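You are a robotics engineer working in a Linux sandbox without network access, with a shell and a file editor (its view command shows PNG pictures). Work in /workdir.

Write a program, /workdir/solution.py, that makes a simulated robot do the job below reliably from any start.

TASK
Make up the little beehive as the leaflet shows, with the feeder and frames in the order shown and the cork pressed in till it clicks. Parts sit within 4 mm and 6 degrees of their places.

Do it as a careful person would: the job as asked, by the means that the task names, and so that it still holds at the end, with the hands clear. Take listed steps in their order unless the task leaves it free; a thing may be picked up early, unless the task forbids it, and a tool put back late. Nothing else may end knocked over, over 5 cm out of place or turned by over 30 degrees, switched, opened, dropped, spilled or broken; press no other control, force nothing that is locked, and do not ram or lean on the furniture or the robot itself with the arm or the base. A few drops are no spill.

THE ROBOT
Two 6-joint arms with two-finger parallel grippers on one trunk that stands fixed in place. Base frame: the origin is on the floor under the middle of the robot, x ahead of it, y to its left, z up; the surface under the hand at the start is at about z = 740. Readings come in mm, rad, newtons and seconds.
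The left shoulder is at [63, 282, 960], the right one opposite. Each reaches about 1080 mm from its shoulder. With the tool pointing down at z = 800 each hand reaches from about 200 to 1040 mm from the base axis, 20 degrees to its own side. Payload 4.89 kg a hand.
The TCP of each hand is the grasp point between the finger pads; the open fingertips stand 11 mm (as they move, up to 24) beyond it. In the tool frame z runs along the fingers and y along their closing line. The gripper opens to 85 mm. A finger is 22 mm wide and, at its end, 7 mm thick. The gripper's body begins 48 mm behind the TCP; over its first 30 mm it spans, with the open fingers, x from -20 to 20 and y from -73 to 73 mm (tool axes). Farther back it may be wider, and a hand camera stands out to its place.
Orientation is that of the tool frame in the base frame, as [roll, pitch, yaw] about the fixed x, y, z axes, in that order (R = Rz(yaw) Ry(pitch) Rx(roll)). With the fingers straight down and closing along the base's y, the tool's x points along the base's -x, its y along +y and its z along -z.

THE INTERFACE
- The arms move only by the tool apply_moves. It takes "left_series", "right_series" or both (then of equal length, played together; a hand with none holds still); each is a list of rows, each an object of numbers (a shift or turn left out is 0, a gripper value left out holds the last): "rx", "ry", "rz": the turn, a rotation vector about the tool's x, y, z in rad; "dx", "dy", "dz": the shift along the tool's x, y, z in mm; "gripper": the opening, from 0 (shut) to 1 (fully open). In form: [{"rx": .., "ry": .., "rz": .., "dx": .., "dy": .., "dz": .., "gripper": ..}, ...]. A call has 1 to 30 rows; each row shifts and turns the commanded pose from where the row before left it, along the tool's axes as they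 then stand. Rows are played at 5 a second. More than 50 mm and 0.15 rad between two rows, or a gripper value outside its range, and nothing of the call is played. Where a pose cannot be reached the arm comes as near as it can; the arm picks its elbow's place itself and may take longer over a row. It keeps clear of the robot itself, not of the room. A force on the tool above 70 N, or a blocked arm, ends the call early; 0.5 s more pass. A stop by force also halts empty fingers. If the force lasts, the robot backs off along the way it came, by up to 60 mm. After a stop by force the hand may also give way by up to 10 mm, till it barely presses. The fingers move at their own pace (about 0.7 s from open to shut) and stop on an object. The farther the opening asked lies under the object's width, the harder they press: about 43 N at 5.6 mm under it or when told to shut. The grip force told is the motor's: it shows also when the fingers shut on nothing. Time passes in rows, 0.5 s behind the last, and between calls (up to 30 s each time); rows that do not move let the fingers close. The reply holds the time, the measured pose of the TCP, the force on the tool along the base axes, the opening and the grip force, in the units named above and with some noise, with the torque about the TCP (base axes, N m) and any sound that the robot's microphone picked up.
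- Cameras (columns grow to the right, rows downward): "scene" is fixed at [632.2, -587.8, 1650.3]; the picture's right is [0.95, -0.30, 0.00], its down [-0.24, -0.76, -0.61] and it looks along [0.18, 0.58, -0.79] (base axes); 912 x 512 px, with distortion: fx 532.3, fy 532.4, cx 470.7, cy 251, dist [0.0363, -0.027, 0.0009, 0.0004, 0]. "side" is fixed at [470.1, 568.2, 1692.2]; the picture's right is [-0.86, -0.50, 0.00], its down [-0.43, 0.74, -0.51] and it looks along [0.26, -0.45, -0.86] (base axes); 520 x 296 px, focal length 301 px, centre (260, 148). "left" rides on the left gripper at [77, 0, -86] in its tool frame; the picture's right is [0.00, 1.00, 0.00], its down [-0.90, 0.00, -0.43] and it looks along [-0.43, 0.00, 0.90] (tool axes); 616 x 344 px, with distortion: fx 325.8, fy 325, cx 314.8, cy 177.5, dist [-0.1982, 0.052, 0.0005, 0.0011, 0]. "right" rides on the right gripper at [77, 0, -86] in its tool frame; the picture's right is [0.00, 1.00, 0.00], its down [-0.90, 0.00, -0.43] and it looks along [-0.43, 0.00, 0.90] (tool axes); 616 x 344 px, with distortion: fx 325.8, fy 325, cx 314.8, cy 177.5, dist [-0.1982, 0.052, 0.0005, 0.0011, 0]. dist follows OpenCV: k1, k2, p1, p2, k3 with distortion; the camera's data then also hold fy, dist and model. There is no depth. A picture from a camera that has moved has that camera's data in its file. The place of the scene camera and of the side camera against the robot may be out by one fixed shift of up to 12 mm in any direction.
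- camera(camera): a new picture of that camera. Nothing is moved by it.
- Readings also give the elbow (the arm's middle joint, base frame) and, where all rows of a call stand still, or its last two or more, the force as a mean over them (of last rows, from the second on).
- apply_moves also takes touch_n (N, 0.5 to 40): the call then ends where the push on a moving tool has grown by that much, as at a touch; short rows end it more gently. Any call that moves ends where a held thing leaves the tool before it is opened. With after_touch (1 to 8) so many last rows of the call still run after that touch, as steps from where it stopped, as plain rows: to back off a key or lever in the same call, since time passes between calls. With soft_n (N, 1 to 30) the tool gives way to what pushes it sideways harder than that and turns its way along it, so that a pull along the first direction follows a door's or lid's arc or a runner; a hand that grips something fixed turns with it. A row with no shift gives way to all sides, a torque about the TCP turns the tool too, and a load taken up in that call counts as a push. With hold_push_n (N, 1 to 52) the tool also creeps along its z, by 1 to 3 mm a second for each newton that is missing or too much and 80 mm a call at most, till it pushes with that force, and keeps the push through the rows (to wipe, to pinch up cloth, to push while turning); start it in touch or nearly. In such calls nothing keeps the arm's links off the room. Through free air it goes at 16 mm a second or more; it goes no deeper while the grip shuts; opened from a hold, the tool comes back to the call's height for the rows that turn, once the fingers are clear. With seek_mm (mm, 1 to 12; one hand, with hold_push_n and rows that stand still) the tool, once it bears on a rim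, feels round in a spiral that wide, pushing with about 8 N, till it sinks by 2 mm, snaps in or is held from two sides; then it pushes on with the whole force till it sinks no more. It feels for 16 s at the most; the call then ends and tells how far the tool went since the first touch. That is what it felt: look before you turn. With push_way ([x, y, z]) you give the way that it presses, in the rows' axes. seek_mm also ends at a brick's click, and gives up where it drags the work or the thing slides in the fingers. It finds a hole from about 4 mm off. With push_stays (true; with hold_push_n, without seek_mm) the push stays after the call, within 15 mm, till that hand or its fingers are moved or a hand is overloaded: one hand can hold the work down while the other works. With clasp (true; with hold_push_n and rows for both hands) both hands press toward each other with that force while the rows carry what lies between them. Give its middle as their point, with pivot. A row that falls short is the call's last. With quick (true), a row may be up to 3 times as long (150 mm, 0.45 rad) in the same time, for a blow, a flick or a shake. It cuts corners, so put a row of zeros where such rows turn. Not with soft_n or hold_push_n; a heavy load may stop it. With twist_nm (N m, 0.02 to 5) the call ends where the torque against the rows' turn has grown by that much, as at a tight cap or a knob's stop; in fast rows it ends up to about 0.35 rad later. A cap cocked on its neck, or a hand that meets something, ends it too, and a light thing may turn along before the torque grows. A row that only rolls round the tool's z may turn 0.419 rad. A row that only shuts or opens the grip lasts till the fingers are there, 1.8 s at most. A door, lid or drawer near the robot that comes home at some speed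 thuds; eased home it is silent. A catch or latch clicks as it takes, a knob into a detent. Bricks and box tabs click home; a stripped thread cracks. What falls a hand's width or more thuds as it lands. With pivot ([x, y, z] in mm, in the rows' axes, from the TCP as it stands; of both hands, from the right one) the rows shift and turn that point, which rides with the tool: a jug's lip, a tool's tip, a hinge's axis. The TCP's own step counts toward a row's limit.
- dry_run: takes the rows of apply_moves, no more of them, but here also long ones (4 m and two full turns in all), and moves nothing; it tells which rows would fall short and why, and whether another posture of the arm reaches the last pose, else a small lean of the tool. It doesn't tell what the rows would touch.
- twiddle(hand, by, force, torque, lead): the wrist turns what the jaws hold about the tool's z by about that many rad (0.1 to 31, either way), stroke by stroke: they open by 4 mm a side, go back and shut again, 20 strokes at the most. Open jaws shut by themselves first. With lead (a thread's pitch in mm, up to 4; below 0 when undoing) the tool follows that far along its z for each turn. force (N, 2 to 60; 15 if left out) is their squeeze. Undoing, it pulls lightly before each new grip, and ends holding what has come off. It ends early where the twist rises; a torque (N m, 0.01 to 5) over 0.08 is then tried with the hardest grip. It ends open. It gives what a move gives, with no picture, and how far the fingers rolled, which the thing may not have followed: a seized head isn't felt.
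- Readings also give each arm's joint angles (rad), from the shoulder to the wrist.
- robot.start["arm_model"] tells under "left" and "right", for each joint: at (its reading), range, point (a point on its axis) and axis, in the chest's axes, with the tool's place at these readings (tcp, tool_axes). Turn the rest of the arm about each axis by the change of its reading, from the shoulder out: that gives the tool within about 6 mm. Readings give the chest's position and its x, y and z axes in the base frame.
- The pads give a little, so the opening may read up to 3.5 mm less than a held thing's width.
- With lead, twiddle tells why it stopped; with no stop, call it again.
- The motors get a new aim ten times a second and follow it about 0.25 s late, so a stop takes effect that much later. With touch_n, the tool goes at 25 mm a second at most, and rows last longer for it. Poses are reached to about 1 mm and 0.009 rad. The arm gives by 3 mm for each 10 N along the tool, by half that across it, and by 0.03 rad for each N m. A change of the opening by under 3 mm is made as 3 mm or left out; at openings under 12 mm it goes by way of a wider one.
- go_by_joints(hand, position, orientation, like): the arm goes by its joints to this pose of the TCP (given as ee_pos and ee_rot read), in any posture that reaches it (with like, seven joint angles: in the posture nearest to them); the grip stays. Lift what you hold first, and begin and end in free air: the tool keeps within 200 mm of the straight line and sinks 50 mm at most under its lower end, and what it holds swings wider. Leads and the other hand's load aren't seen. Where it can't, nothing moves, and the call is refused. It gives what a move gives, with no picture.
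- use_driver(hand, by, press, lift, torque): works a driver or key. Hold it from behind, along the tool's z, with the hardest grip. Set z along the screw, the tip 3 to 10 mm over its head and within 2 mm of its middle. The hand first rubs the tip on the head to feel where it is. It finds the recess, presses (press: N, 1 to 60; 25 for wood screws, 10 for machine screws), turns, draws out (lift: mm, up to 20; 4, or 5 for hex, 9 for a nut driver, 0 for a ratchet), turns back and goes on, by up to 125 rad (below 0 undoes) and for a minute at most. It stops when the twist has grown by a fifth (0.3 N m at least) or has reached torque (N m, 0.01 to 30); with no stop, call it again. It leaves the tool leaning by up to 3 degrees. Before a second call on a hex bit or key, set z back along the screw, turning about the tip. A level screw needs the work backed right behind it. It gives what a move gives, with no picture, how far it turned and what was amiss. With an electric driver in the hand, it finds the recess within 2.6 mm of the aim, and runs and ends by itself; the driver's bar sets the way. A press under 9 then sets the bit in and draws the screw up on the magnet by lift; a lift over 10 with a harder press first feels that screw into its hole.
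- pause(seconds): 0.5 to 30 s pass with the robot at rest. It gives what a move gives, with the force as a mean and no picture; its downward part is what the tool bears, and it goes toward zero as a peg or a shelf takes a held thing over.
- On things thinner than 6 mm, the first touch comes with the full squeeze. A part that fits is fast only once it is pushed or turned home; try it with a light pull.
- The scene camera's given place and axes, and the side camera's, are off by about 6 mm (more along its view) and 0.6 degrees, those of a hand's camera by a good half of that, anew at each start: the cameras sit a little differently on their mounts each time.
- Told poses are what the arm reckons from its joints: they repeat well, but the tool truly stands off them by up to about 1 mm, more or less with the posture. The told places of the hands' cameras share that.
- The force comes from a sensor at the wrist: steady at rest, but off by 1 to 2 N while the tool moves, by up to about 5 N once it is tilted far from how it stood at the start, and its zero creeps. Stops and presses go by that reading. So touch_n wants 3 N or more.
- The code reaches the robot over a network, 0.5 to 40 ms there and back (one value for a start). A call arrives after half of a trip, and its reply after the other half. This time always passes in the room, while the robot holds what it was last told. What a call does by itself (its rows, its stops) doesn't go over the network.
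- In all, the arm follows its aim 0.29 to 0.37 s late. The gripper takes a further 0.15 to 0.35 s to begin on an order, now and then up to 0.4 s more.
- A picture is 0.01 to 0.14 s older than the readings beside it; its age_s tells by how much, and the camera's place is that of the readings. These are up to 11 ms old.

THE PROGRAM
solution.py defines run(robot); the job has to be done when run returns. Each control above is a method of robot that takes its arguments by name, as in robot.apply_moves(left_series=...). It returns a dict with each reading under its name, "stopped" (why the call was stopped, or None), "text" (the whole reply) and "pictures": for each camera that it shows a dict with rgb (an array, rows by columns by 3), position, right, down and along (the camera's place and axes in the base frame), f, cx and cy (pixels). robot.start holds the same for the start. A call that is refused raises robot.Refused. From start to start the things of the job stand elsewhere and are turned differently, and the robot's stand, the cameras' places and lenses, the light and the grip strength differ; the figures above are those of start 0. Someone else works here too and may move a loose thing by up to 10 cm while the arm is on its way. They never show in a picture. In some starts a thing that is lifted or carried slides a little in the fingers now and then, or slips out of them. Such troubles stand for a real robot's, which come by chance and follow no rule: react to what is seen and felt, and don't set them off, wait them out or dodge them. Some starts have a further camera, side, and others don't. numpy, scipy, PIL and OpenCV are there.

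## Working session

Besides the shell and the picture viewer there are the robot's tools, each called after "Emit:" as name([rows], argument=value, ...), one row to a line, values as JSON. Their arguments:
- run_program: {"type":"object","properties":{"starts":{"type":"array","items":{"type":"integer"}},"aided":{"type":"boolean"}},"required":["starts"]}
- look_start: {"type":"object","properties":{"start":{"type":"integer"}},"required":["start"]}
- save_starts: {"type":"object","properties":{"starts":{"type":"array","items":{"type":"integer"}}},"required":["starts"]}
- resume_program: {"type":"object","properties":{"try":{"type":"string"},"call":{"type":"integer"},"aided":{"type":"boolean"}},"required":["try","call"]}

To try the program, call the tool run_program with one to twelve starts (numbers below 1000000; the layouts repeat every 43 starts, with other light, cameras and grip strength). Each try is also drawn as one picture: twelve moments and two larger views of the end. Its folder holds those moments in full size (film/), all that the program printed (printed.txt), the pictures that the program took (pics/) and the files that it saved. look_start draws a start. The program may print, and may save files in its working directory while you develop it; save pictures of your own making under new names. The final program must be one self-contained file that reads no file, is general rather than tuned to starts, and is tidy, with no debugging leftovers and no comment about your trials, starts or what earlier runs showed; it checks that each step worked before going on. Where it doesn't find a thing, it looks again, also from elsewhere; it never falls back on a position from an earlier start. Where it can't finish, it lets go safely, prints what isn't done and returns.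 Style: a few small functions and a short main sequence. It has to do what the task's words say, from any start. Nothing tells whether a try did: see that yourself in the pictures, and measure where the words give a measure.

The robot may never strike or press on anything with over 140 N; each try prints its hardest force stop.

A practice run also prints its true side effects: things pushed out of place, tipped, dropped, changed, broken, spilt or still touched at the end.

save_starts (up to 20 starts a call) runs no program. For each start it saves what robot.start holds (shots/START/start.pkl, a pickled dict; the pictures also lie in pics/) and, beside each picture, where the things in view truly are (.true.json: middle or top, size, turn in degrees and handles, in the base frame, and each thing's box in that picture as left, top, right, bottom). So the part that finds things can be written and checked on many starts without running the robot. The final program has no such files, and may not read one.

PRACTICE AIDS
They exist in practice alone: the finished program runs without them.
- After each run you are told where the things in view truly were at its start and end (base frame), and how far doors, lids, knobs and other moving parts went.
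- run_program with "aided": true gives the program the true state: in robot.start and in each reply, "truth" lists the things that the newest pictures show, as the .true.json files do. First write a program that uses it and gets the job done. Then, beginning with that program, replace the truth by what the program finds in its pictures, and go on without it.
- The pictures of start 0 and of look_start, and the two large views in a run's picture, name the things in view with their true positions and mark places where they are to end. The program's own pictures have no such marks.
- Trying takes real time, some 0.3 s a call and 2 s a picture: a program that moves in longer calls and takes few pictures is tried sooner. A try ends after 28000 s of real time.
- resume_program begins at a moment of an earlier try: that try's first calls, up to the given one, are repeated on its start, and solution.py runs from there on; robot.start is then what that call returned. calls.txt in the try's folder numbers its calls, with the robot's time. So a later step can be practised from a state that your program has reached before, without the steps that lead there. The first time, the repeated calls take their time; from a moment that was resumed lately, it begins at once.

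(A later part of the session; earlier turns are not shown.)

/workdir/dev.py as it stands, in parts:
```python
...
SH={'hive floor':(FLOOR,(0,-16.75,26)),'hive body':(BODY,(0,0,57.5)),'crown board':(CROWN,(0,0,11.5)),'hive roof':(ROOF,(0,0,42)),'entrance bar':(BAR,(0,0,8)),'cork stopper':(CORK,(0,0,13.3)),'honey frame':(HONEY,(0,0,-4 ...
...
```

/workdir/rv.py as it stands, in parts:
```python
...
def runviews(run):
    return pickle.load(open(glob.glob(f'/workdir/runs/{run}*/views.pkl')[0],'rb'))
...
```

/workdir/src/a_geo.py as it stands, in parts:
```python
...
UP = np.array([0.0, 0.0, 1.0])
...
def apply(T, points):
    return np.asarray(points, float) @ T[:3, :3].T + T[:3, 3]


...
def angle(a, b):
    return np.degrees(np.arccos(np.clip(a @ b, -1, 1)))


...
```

View /workdir/pics/a.png

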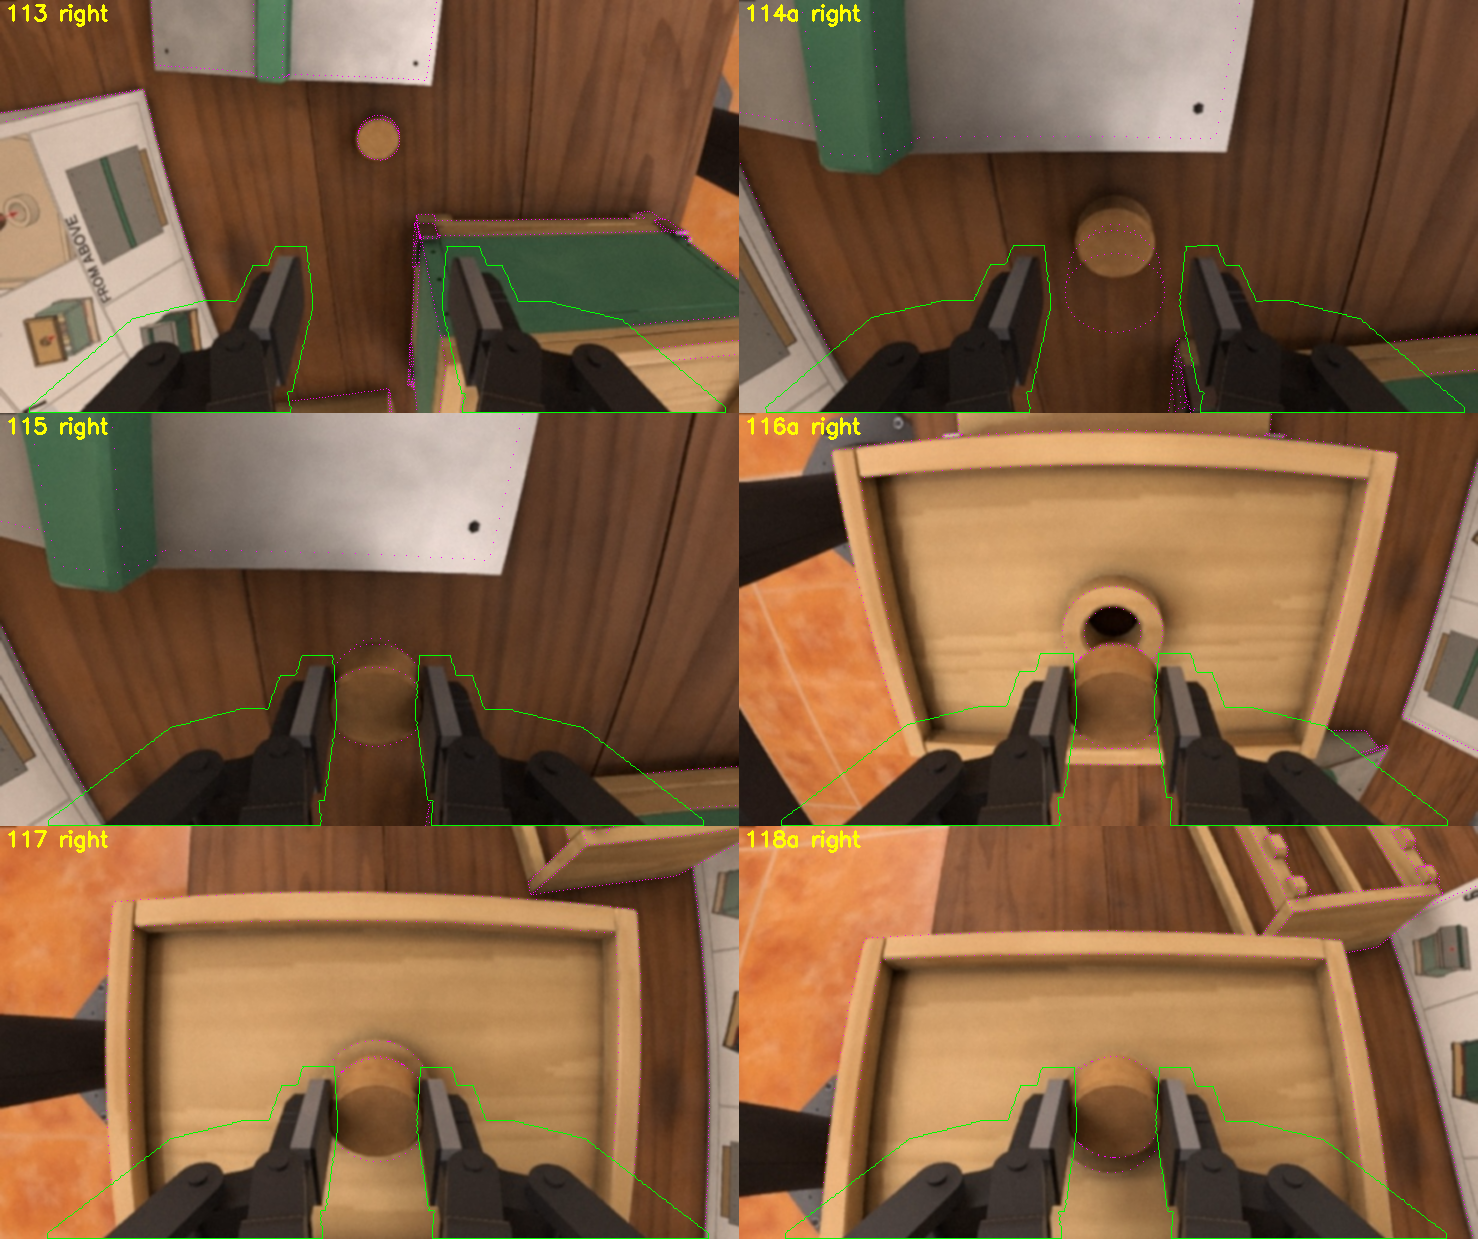

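```bash
cd /workdir && cat > t17.py <<'E'
from rv import *
N={'entrance bar':'entrance bar','body':'hive body','feeder':'frame feeder','brood frame':'brood frame','honey frame':'honey frame','crown board':'crown board','cork':'cork stopper','roof':'hive roof'}
for run in sys.argv[1:]:
    D=runviews(run); last=None; print('==',run)
    for d in D:
        for n,T,hold in d['things']:
            if hold is None: continue
            tool=T@hold
            if norm(tool[:3,3]-d['tool'][:3,3])>3: continue
            c=apply(T,SH[N[n]][1]); ts=[t for t in d['truth'] or [] if t['name']==N[n]]
            if not ts: continue
            t=min(ts,key=lambda t:norm(c-t['centre'])); p=apply(inv(d['tool']),t['centre']); 
            tl=angle(d['tool'][:3,2],-UP)
            if last and last[0]==n and d['n']-last[2]<4:
                dd=p-last[1]
                if norm(dd)>0.9: print(d['n'],n,'slide',dd.round(1),'tilt',last[3],'->',t['tilt'],'toollean',round(last[4]),round(tl), 'nth',k+1)
                k+=1
            else: k=0
            last=(n,p,d['n'],t['tilt'],tl)
E
ls runs | tail -12; python t17.py 012_start18 012_start3 012_start14 013_start4 013_start6 013_start7 013_start2
```

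```text
009_start5
009_start60
009_start9
010_start18
011_start18
012_start14
012_start18
012_start3
013_start2
013_start4
013_start6
013_start7
== 012_start18
31 body slide [-0.2  1.   0.5] tilt 1 -> 0 toollean 0 0 nth 3
78 feeder slide [-0.1  1.1 -0.8] tilt 3 -> 2 toollean 4 3 nth 11
80 feeder slide [-1.5  0.2 -0.1] tilt 1 -> 2 toollean 2 4 nth 13
95 feeder slide [-0.7 -0.5  1. ] tilt 0 -> 0 toollean 1 0 nth 1
97 feeder slide [-0.8  0.1 -0.8] tilt 1 -> 2 toollean 1 3 nth 3
98 feeder slide [ 0.4 -0.6  1.1] tilt 2 -> 2 toollean 3 3 nth 4
103 feeder slide [-0.9 -0.5 -0.5] tilt 2 -> 2 toollean 4 5 nth 9
105 feeder slide [ 0.8 -0.6 -0.1] tilt 1 -> 2 toollean 4 5 nth 11
125 feeder slide [-0.7 -0.5  0.4] tilt 5 -> 5 toollean 5 6 nth 4
126 feeder slide [ 0.2 -1.4  0.2] tilt 5 -> 6 toollean 6 7 nth 5
138 feeder slide [ 0.8 -0.8  0.6] tilt 0 -> 1 toollean 0 1 nth 1
140 feeder slide [-0.8 -0.1 -0.6] tilt 2 -> 1 toollean 2 1 nth 3
145 feeder slide [-1.   0.6  0.3] tilt 1 -> 1 toollean 2 1 nth 8
146 feeder slide [ 0.7 -0.1 -0.7] tilt 1 -> 2 toollean 1 3 nth 9
149 feeder slide [-0.3 -1.2 -0.2] tilt 1 -> 1 toollean 3 3 nth 12
167 feeder slide [ 0.6 -0.8 -0.7] tilt 0 -> 2 toollean 11 9 nth 3
179 feeder slide [-0.7 -0.4 -0.6] tilt 0 -> 1 toollean 12 12 nth 1
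181 feeder slide [-3.1  0.1 -2. ] tilt 1 -> 3 toollean 12 14 nth 3
183 feeder slide [-0.1 -0.9  0.4] tilt 2 -> 1 toollean 15 16 nth 5
184 feeder slide [-0.1  1.  -0.2] tilt 1 -> 1 toollean 16 18 nth 6
190 feeder slide [-0.6  0.6 -0.4] tilt 1 -> 1 toollean 18 18 nth 12
194 feeder slide [ 1.  -0.4 -0.4] tilt 1 -> 1 toollean 19 18 nth 16
206 feeder slide [0.8 0.8 0.2] tilt 1 -> 0 toollean 11 10 nth 1
207 feeder slide [-0.4 -0.7 -0.9] tilt 0 -> 1 toollean 10 11 nth 2
209 feeder slide [-0.3  0.7  0.7] tilt 1 -> 1 toollean 12 12 nth 4
210 feeder slide [ 0.1 -0.9 -0.7] tilt 1 -> 1 toollean 12 12 nth 5
211 feeder slide [-0.1  0.4  0.9] tilt 1 -> 2 toollean 12 12 nth 6
212 feeder slide [ 0.9  0.1 -0.8] tilt 2 -> 1 toollean 12 12 nth 7
233 feeder slide [ 0.3 -0.7  0.9] tilt 1 -> 1 toollean 10 9 nth 1
234 feeder slide [-0.3  0.8 -0.9] tilt 1 -> 1 toollean 9 9 nth 2
248 feeder slide [-0.  -0.9  0.2] tilt 0 -> 1 toollean 10 10 nth 1
255 feeder slide [ 0.9  0.3 -0.4] tilt 1 -> 1 toollean 10 9 nth 8
256 feeder slide [-0.4  0.3  0.8] tilt 1 -> 0 toollean 9 10 nth 9
257 feeder slide [ 0.7 -0.6 -0.7] tilt 0 -> 1 toollean 10 9 nth 10
259 feeder slide [-1.  -0.2  0.3] tilt 1 -> 1 toollean 9 9 nth 12
263 feeder slide [-0.1  2.1 -0.4] tilt 1 -> 0 toollean 9 10 nth 16
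275 feeder slide [-0.8  0.6  0.1] tilt 1 -> 0 toollean 10 10 nth 1
277 feeder slide [-0.2 -1.1 -0.1] tilt 1 -> 2 toollean 9 8 nth 3
== 012_start3
41 body slide [-0.7  0.6  0.7] tilt 0 -> 1 toollean 1 0 nth 2
43 body slide [ 0.9  0.  -0.7] tilt 1 -> 0 toollean 0 1 nth 3
58 feeder slide [ 1.2  0.5 -0.5] tilt 0 -> 1 toollean 0 1 nth 1
59 feeder slide [-0.9 -0.5 -0.1] tilt 1 -> 4 toollean 1 5 nth 2
64 feeder slide [ 1.1  0.1 -0.6] tilt 1 -> 1 toollean 1 1 nth 7
== 012_start14
15 entrance bar slide [ 1.  -0.4 -0.3] tilt 0 -> 1 toollean 0 1 nth 1
20 entrance bar slide [0.  1.1 0.6] tilt 0 -> 1 toollean 1 1 nth 6
38 body slide [-0.6  0.5 -0.6] tilt 0 -> 0 toollean 0 0 nth 1
40 body slide [ 0.8 -0.4  0.3] tilt 0 -> 0 toollean 0 0 nth 2
65 feeder slide [-0.8  0.4 -0.7] tilt 1 -> 1 toollean 0 0 nth 1
69 feeder slide [ 0.9 -0.9  0.4] tilt 2 -> 2 toollean 3 3 nth 5
81 feeder slide [ 0.7 -1.   3. ] tilt 0 -> 2 toollean 0 0 nth 1
82 feeder slide [ 0.  -0.   0.9] tilt 2 -> 3 toollean 0 1 nth 2
89 feeder slide [-0.4 -0.7 -0.6] tilt 0 -> 1 toollean 10 10 nth 1
91 feeder slide [1.  0.7 0.6] tilt 0 -> 2 toollean 10 8 nth 3
103 feeder slide [-0.7 -1.5  0.4] tilt 0 -> 1 toollean 10 9 nth 1
112 feeder slide [ 0.6 -1.1  0.4] tilt 3 -> 3 toollean 9 8 nth 10
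113 feeder slide [-0.4  1.1 -0.6] tilt 3 -> 3 toollean 8 8 nth 11
114 feeder slide [ 0.1 -0.8  0.6] tilt 3 -> 2 toollean 8 9 nth 12
117 feeder slide [-0.2 -0.9 -0.5] tilt 3 -> 3 toollean 9 8 nth 15
118 feeder slide [-0.5  2.1  0.2] tilt 3 -> 3 toollean 8 8 nth 16
136 feeder slide [-4.4 -1.4 -1.3] tilt 5 -> 6 toollean 9 10 nth 7
139 feeder slide [-1.1 -0.4 -0.1] tilt 2 -> 3 toollean 5 4 nth 10
140 feeder slide [1.1 0.2 0.2] tilt 3 -> 2 toollean 4 4 nth 11
144 feeder slide [-0.6  1.   0.1] tilt 2 -> 3 toollean 5 6 nth 15
145 feeder slide [ 0.7 -1.   0.2] tilt 3 -> 2 toollean 6 5 nth 16
157 feeder slide [-0.8  0.3 -0.7] tilt 0 -> 1 toollean 10 9 nth 1
163 feeder slide [0.5 0.9 0.3] tilt 1 -> 2 toollean 8 9 nth 7
164 feeder slide [-0.1 -1.  -0.5] tilt 2 -> 2 toollean 9 8 nth 8
171 feeder slide [0.7 0.3 0.8] tilt 2 -> 2 toollean 8 8 nth 15
184 feeder slide [-0.8  0.3  0.5] tilt 0 -> 0 toollean 10 9 nth 1
185 feeder slide [ 0.9 -0.   0.3] tilt 0 -> 1 toollean 9 10 nth 2
187 feeder slide [-0.5  0.6  0.5] tilt 0 -> 4 toollean 9 4 nth 4
189 feeder slide [3.3 0.5 4.8] tilt 1 -> 1 toollean 10 12 nth 6
190 feeder slide [-1.7 -0.3 -0.2] tilt 1 -> 1 toollean 12 9 nth 7
== 013_start4
15 entrance bar slide [ 0.2 -0.4  4.9] tilt 0 -> 5 toollean 0 0 nth 1
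16 entrance bar slide [0.1 0.6 0.7] tilt 5 -> 1 toollean 0 4 nth 2
17 entrance bar slide [ 0.5  0.2 -0.8] tilt 1 -> 0 toollean 4 5 nth 3
23 body slide [-0.9  1.2 -0. ] tilt 1 -> 0 toollean 0 1 nth 1
25 body slide [0.8 0.5 0.5] tilt 0 -> 0 toollean 1 1 nth 2
27 body slide [-0.6 -0.9 -0.1] tilt 0 -> 0 toollean 1 1 nth 3
34 feeder slide [-0.2 -1.6 -0.1] tilt 1 -> 0 toollean 0 1 nth 1
42 brood frame slide [ 1.2 -0.6  0.5] tilt 0 -> 0 toollean 0 0 nth 1
66 honey frame slide [-1.8  0.1 -0.5] tilt 0 -> 0 toollean 0 0 nth 2
67 honey frame slide [ 1.7 -0.  -0.9] tilt 0 -> 0 toollean 0 1 nth 3
74 cork slide [-2.7  0.7 -4. ] tilt 4 -> 0 toollean 27 0 nth 2
75 cork slide [-0.3 -0.2 -1.2] tilt 0 -> 27 toollean 0 27 nth 3
== 013_start6
15 entrance bar slide [-0.5  0.1  1.6] tilt 0 -> 2 toollean 0 0 nth 1
17 entrance bar slide [ 0.7 -0.2 -0.7] tilt 2 -> 2 toollean 0 0 nth 3
29 entrance bar slide [-1.1 -0.6  0.9] tilt 0 -> 0 toollean 0 1 nth 1
30 entrance bar slide [ 0.2  0.4 -0.9] tilt 0 -> 0 toollean 1 0 nth 2
37 body slide [ 0.8  0.9 14.3] tilt 0 -> 2 toollean 0 0 nth 1
48 feeder slide [ 1.9 -0.   3.2] tilt 0 -> 2 toollean 0 0 nth 1
50 feeder slide [-0.3 -0.2 -1.2] tilt 1 -> 1 toollean 0 0 nth 3
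79 brood frame slide [ 0.3 -0.9 -0.2] tilt 0 -> 0 toollean 0 0 nth 1
80 brood frame slide [-0.5  0.8  0.3] tilt 0 -> 0 toollean 0 0 nth 2
81 brood frame slide [ 0.7 -0.5 -0.9] tilt 0 -> 0 toollean 0 0 nth 3
95 honey frame slide [ 1.6 -1.   3.8] tilt 0 -> 3 toollean 0 0 nth 1
96 honey frame slide [0.2 1.  0.1] tilt 3 -> 3 toollean 0 0 nth 2
97 honey frame slide [-0.9 -0.5 -0.3] tilt 3 -> 1 toollean 0 0 nth 3
105 crown board slide [-1.7 -1.2 -0.4] tilt 0 -> 0 toollean 1 1 nth 1
107 crown board slide [0.8 0.6 0.2] tilt 0 -> 0 toollean 1 1 nth 2
116 cork slide [-1.2  0.6 -0.5] tilt 0 -> 0 toollean 0 0 nth 1
117 cork slide [ 0.5 -0.2  0.7] tilt 0 -> 26 toollean 0 26 nth 2
122 cork slide [-0.9 -0.6 -0.1] tilt 43 -> 43 toollean 43 43 nth 7
125 cork slide [ 0.6  0.8 -0.5] tilt 43 -> 64 toollean 43 64 nth 10
== 013_start7
26 entrance bar slide [ 0.8 -0.7 -0.4] tilt 0 -> 0 toollean 8 8 nth 1
27 entrance bar slide [0.3 0.9 0.4] tilt 0 -> 0 toollean 8 8 nth 2
28 entrance bar slide [-0.6 -0.4 -0.7] tilt 0 -> 0 toollean 8 8 nth 3
== 013_start2
34 body slide [0.2 0.3 4.5] tilt 1 -> 1 toollean 0 0 nth 1
36 body slide [-0.4  0.5  1.5] tilt 1 -> 0 toollean 0 1 nth 2
45 feeder slide [-0.3  0.6  0.8] tilt 10 -> 0 toollean 14 25 nth 1
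47 feeder slide [-0.5 -0.4 -0.9] tilt 0 -> 0 toollean 24 25 nth 3
53 brood frame slide [1.1 0.9 2.8] tilt 0 -> 2 toollean 0 0 nth 1
54 brood frame slide [-0.9 -0.5 -0.5] tilt 2 -> 1 toollean 0 0 nth 2
72 brood frame slide [-1.   0.3 -0. ] tilt 1 -> 1 toollean 1 1 nth 7
74 brood frame slide [ 1.1 -0.8  0.8] tilt 2 -> 1 toollean 1 1 nth 9
77 brood frame slide [-0.6  1.   0.2] tilt 1 -> 3 toollean 1 3 nth 12
79 brood frame slide [ 0.7  0.  -0.7] tilt 3 -> 2 toollean 4 3 nth 14
94 brood frame slide [ 0.6 -0.7  4. ] tilt 0 -> 2 toollean 0 0 nth 2
101 brood frame slide [0.3 0.4 0.8] tilt 0 -> 0 toollean 0 0 nth 1
103 brood frame slide [ 0.5 -0.4 -0.8] tilt 0 -> 0 toollean 0 0 nth 3
125 crown board slide [-0.1  0.9 -0. ] tilt 0 -> 0 toollean 0 1 nth 1
129 crown board slide [-0.7 -0.3 -0.7] tilt 0 -> 0 toollean 1 1 nth 3
```

```bash
cd /workdir && for r in 013_start2 013_start4 013_start7; do echo == $r; grep -n -B4 -A3 "left the tool" runs/$r*/log.txt | cut -c1-220; done; echo; grep -h "refind" runs/01[23]*/log.txt | awk '{for(i=1;i<=NF;i++) if($i=="moved" && $(i+1)>5) print}' | cut -c1-160; ls runs/008*; 
```

```text
== 013_start2
16-[34 95s 138r] PICK entrance bar right final cost 2.0 lean 0 hold [-40.    0.   26.9   0.  180.    0. ] rise 24
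17-[37 102s 146r]  refind entrance bar [12] 0.86 moved 0.6 err[-0.5  0.2 -0. ] y-0.4 t0.0/0
18-[39 107s 152r]  refind entrance bar [13] 0.86 moved 1.1 err[ 0.  -0.7 -0. ] y-0.4 t0.0/0
19-[46 116s 164r]  load [14] 0.72 d [ 0.4  1.5 -0.  -0.  -0.   0.4] err[-0.  -0.9  0.1] y0.2 t0.1/0 w 14.0
20:[47 117s 165r]   stop right row 3 : the held thing left the tool; the commanded pose is now the measured one  [801.4, -109.9, 875.3] [0.5, 0.1, -0.2] 0.0
21-[47 117s 165r] STUCK the arm was stopped on its way score 0.72 in ['advance', 'seat', 'carry', 'travel']
22-[50 126s 173r] SURVEY
23-[67 151s 207r]  spot entrance bar 0.82 err[-1.  -0.5 -0. ] y0.4 t0.0/0
== 013_start4
111-[263 699s 2227r]  refind cork [72] 0.77 moved 5.1 err[-1.3 -0.1  0.3] y54.3 t0.0/0
112-[265 705s 2236r]  refind cork [73] 0.73 moved 0.2 err[-1.2 -0.3  0.3] y53.9 t0.0/0
113-[272 715s 2246r]  load [74] 0.62 d [ 10.4   0.6   1.8  -0.4 -26.8  -0.4] err[-0.3  0.5  1.3] y55.9 t26.8/0 w 32.0
114-[274 720s 2256r]  load [75] 0.54 d [-0.7 -0.2 -0.  -0.  -0.   0.3] err[-0.2  0.3  0.1] y50.9 t0.2/27 w 32.0
115:[275 726s 2266r]   stop left row 12 : the held thing left the tool; the commanded pose is now the measured one  [722.8, 121.9, 838.0] [0.6, -0.9, -1.9] 0.0
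116-[275 726s 2266r] STUCK something was in the way score 0.54 in ['do_step', 'advance', 'set_aside', 'creep']
117-[278 735s 2278r] SURVEY
118-[295 761s 2320r]  spot cork 0.77 err[-0.7 -0.3  0.3] y-54.6 t0.0/0
--
123-[308 818s 2511r]  load [86] 0.58 d [ 0.   0.8  0.  -0.   0.   0.2] err[-1.7  0.4 -0. ] y-55.6 t0.0/0 w 31.3
124-[310 821s 2517r]  load [87] 0.7 d [ 10.1  -1.    1.1  -1.  -27.3  -0.3] err[-0.2  0.1  1.1] y-55.1 t27.3/0 w 31.3
125-[311 828s 2533r]   stop left row 18 : touch  [748.5, 115.5, 797.1] [-1.6, -0.6, 0.8] 31.3
126-[311 828s 2533r] STUCK something was in the way score 0.7 in ['do_step', 'advance', 'set_aside', 'creep']
127:[313 834s 2546r]   stop left row 16 : the held thing left the tool; the commanded pose is now the measured one HEARD thud [744.5, 120.0, 954.5] [-0.1, -0.5, -1.2] 0.0
128-[313 834s 2546r] STUCK the arm was stopped on its way score 0.7 in ['recover', 'set_aside', 'carry', 'travel']
129-[313 834s 2546r] Traceback (most recent call last):
130-  File "solution.py", line 1371, in do_step
== 013_start7
16-[34 97s 142r] PICK entrance bar right final cost 2.0 lean 0 hold [-40.    0.   26.9   0.  180.    0. ] rise 24
17-[37 103s 149r]  refind entrance bar [12] 0.89 moved 1.0 err[-0.3  0.7  0. ] y0.3 t0.0/0
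18-[39 109s 155r]  refind entrance bar [13] 0.87 moved 0.6 err[-0.3  1.3  0. ] y0.3 t0.0/0
19-[46 119s 168r]  load [14] 0.75 d [ 1.2  0.3 -0.   0.  -0.  -0.1] err[-1.  -0.5 -0.1] y0.4 t0.1/0 w 14.1
20:[47 121s 172r]   stop right row 8 : the held thing left the tool; the commanded pose is now the measured one HEARD thud [690.8, -200.8, 908.4] [0.3, -0.5, -0.3] 0.0
21-[47 121s 172r] STUCK the arm was stopped on its way score 0.75 in ['advance', 'seat', 'carry', 'travel']
22-[50 129s 182r] SURVEY
23-[67 154s 217r]  spot entrance bar 0.86 err[-0.1 -0.9  0. ] y-0.1 t0.0/0
--
40-[93 210s 305r] PICK body left final cost 0.4 lean 0 hold [ -0.   75.  107.4   0.  180.    0. ] rise 24
41-[96 216s 313r]  refind body [31] 0.73 moved 0.9 err[ 0.8 -0.4  0.5] y0.3 t0.0/0
42-[98 223s 321r]  refind body [32] 0.66 moved 0.9 err[ 1.6 -0.2  0.5] y0.3 t0.0/0
43-[105 233s 336r]  load [33] 0.7 d [ 0.5 -1.1  0.  -0.1 -0.  -0.2] err[ 1.4 -0.5  0.3] y0.5 t0.1/0 w 14.1
44:[106 235s 339r]   stop left row 6 : the held thing left the tool; the commanded pose is now the measured one HEARD thud [544.6, 180.2, 981.0] [0.1, -0.3, -0.6] 0.0
45-[106 235s 339r] STUCK the arm was stopped on its way score 0.7 in ['advance', 'seat', 'carry', 'travel']
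46-[109 243s 350r] SURVEY
47-[127 270s 392r]  spot body 0.05 err[ 832.3 -438.8  814.2] y-63.1 t0.3/90

[109 237s 422r]  refind hive [33, 34] 0.38 moved 6.3 err[ 1.5 -1.2 -0. ] y-1.2 t0.0/0
[127 269s 479r]  refind hive [38, 39] 0.79 moved 5.5 err[-0.5 -0.2 -0. ] y-0.4 t0.0/0
[176 373s 641r]  refind feeder [66] 0.88 moved 6.7 err[-0.1  1.8  5.7] y-0.3 t1.2/0
[504 947s 1738r]  refind feeder [162] 0.88 moved 7.3 err[0.8 2.8 6.7] y-0.0 t0.5/0
[551 1047s 1896r]  refind feeder [177] 0.91 moved 6.6 err[-0.7 -1.3  3.7] y-0.3 t2.0/0
[200 410s 637r]  refind brood frame [63] 0.57 moved 5.6 err[-0.3 -0.6 -0.5] y0.2 t0.0/0
[263 699s 2227r]  refind cork [72] 0.77 moved 5.1 err[-1.3 -0.1  0.3] y54.3 t0.0/0
[47 118s 178r]  refind hive [16] 0.77 moved 38.1 err[-38.1   1.    0. ] y-0.3 t0.0/0
calls.txt
film
film.png
pics
printed.txt
snap00_left.pkl
snap01_right.pkl
snap02_right.pkl
snap03_right.pkl
snap04_left.pkl
snap05_left.pkl
snap06_left.pkl
snap07_left.pkl
snap08_right.pkl
snap09_scene.pkl
snap10_side.pkl
solution.py
```

```bash
cd /workdir && ls runs/013_start7*/ runs/013_start7*/film | head -40; cat runs/013_start7*/printed.txt | tail -20; cat runs/008*/printed.txt | cut -c1-260 | tail -40
```

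```text
runs/013_start7/:
calls.txt
film
film.png
log.txt
pics
printed.txt
solution.py
views.pkl

runs/013_start7/film:
00_0s.png
01_18s.png
02_34s.png
03_67s.png
04_87s.png
05_110s.png
06_132s.png
07_158s.png
08_189s.png
09_223s.png
10_262s.png
11_304s.png
^^^^^^^
AssertionError: ABORT

built 1 views 50 stucks ['the arm was stopped on its way', 'the arm was stopped on its way', 'not found: body', 'not found: body']
{'dx': -20} 4 {} [600.1, -200.3, 950.2] [-3.141, 0.0, 3.142] [-0.1, -0.2, -0.4] 23.4 ([], [])
{'dx': 20} 4 {} [579.7, -200.0, 950.2] [-3.141, 0.0, 3.142] [1.0, -0.6, -0.9] 24.9 ([], [])
{'dx': -20} 4 {} [600.1, -200.0, 950.0] [-3.141, 0.0, 3.142] [0.0, 0.0, 0.0] 26.3 ([], [])
right to [780.  -7. 979.] err [-0.2  0.  -1. ] 0.15 m52 F [0.0, -0.8, -0.9] T [0.09, -0.02, 0.01] o 55.1 t 28.2 
right to [780.  -7. 779.] err [0.8 0.1 0.6] 0.04 m95 F [0.2, -0.3, -0.3] T [0.03, 0.03, 0.0] o 55.1 t 29.9 
grip 31.7 38.1 [-0.3, -0.5, -0.2]
right to [780.  -7. 979.] err [-0.5 -0.2  0.5] 0.04 m52 F [0.5, 0.0, -0.8] T [-0.03, 0.08, -0.02] o 31.7 t 33.0 
right to [ 600. -100.  950.] err [-0.6 -0.2 -1.7] 0.09 m253 F [0.5, -0.2, 0.1] T [0.02, 0.08, -0.01] o 31.7 t 34.7 
left to [600.  20. 985.] err [0.9 0.1 1. ] 0.33 m363 F [-1.8, -0.7, -0.9] T [-0.14, -0.05, 0.29] o 85.3 t 39.0 
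left to [ 450.  500. 1100.] err [-2.2  1.1 -3.3] 0.55 m346 F [0.1, -0.3, 0.1] T [0.04, 0.0, -0.01] o 85.3 t 43.3 
right to [ 524. -309.  888.] err [ 0.2 -0.2 -0.4] 0.09 m420 F [0.4, -0.1, 0.0] T [-0.02, 0.06, 0.0] o 31.7 t 45.2 
right to [ 524. -309.  808.] err [0.1 0.3 0.2] 0.04 m447 F [0.5, 0.0, -0.3] T [-0.01, 0.06, -0.02] o 31.7 t 46.2 
{'dz': 2} 3 {} [524.4, -308.0, 805.6] [-3.141, 0.0, 3.142] [0.7, -0.7, 0.3] 47.5 ([], [])
{'dz': 2} 3 {} [524.5, -308.1, 804.2] [-3.141, 0.0, 3.142] [0.0, -0.7, -0.3] 48.8 ([], [])
{'dz': 2} 3 {} [524.4, -308.0, 802.2] [-3.141, 0.0, 3.142] [0.3, -0.4, 0.2] 50.1 ([], [])
{'dz': 2} 3 {} [524.5, -308.1, 800.1] [-3.141, 0.0, 3.142] [0.0, -0.4, -0.2] 51.4 ([], [])
{'dz': 2} 3 {} [524.6, -308.3, 798.1] [-3.141, 0.0, 3.142] [-0.3, -0.6, 0.4] 52.6 ([], [])
{'dz': 2} 3 {} [524.1, -308.2, 795.9] [-3.141, 0.0, 3.142] [-0.1, -0.4, -0.5] 53.9 ([], [])
{'dz': 2} 3 {} [524.3, -308.2, 793.9] [-3.141, 0.0, 3.142] [0.4, -0.4, 0.0] 55.2 ([], [])
{'dz': 2} 3 {} [524.1, -308.0, 792.1] [-3.141, 0.0, 3.142] [0.3, -0.9, -0.1] 56.5 ([], [])
{'dz': 2} 3 {} [524.3, -308.1, 791.5] [-3.141, 0.002, 3.142] [-0.6, -1.2, 3.8] 57.8 ([], [])
{'dz': 2} 3 {} [524.4, -308.2, 791.4] [-3.141, 0.002, 3.142] [-1.7, -1.4, 7.4] 59.0 ([], [])
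{'dz': 2} 3 {} [524.2, -308.3, 790.3] [-3.141, 0.0, 3.142] [-3.2, -1.4, 10.7] 60.3 (['heard: snap'], ['heard'])
{'dz': 2} 3 {} [524.2, -308.3, 790.2] [-3.141, 0.002, 3.142] [-3.9, -1.3, 16.1] 61.6 ([], [])
{'dz': 2} 3 {} [524.2, -308.3, 790.2] [-3.141, 0.002, 3.142] [-5.2, -1.5, 21.6] 62.9 ([], [])
{'dz': 2} 3 {} [524.4, -308.4, 789.6] [3.141, 0.003, -3.14] [-5.0, -1.5, 24.6] 64.1 ([], [])
[('crown board', [525.0, -309.0, 751.0], 77.0, 0, [740.0, 763.0]), ('cork stopper', [525.0, -309.0, 764.0], -52.0, 0, [751.0, 778.0])]
grip 50.4 0.1 [0.3, -0.8, 0.5]
right to [ 524. -309.  888.] err [ 0.2  0.1 -9.4] 0.2 m420 F [-0.3, -0.9, -0.9] T [0.12, -0.04, -0.02] o 50.4 t 67.1 
right to [ 524. -309.  858.] err [ 0.4 -0.3  0.3] 0.45 m561 F [0.4, -0.8, 1.1] T [0.07, 0.08, 0.06] o 50.4 t 68.8 
[('crown board', [525.0, -309.0, 751.0], 77.0, 0, [740.0, 763.0]), ('cork stopper', [525.0, -309.0, 764.0], -52.0, 0, [751.0, 778.0])]
right to [ 600. -200. 1050.] err [-0.7  0.9  0.8] 0.53 m243 F [0.3, -0.6, -1.0] T [0.06, 0.03, 0.0] o 85.3 t 70.8 
left to [ 600.   60. 1150.] err [-0.3 -0.7  0.5] 0.43 m315 F [-0.9, -1.2, -1.3] T [-0.18, -0.03, 0.17] o 85.3 t 75.2 
right to [ 600. -200. 1050.] err [-0.7  0.4 -0.2] 0.21 m243 F [0.2, -0.5, -0.6] T [0.03, 0.01, 0.0] o 85.3 t 78.5 
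right to [ 600. -200. 1050.] err [0.4 0.7 0.3] 0.18 m243 F [0.2, -0.4, -0.6] T [0.04, 0.03, 0.01] o 29.6 t 80.0 
right to [ 600. -200. 1050.] err [-0.5 -0.2  0. ] 0.18 m243 F [0.2, -0.4, -0.9] T [0.06, 0.02, 0.0] o 29.6 t 80.9 
left to [ 600.  160. 1250.] err [-1.  -0.3  0.7] 0.22 m202 F [-1.0, -2.0, -1.6] T [-0.21, -0.05, 0.15] o 85.3 t 82.4 
left to [ 450.  500. 1100.] err [ 2.2  1.3 -0.4] 0.33 m346 F [0.3, -0.3, -0.8] T [0.07, 0.03, 0.01] o 85.3 t 86.7 
right to [ 700. -200. 1050.] err [0.6 0.4 0.1] 0.36 m163 F [0.1, -0.7, -0.7] T [0.08, 0.01, 0.0] o 0.0 t 90.0 
grip 0.0 30.9 [0.1, -0.6, -1.0]
```

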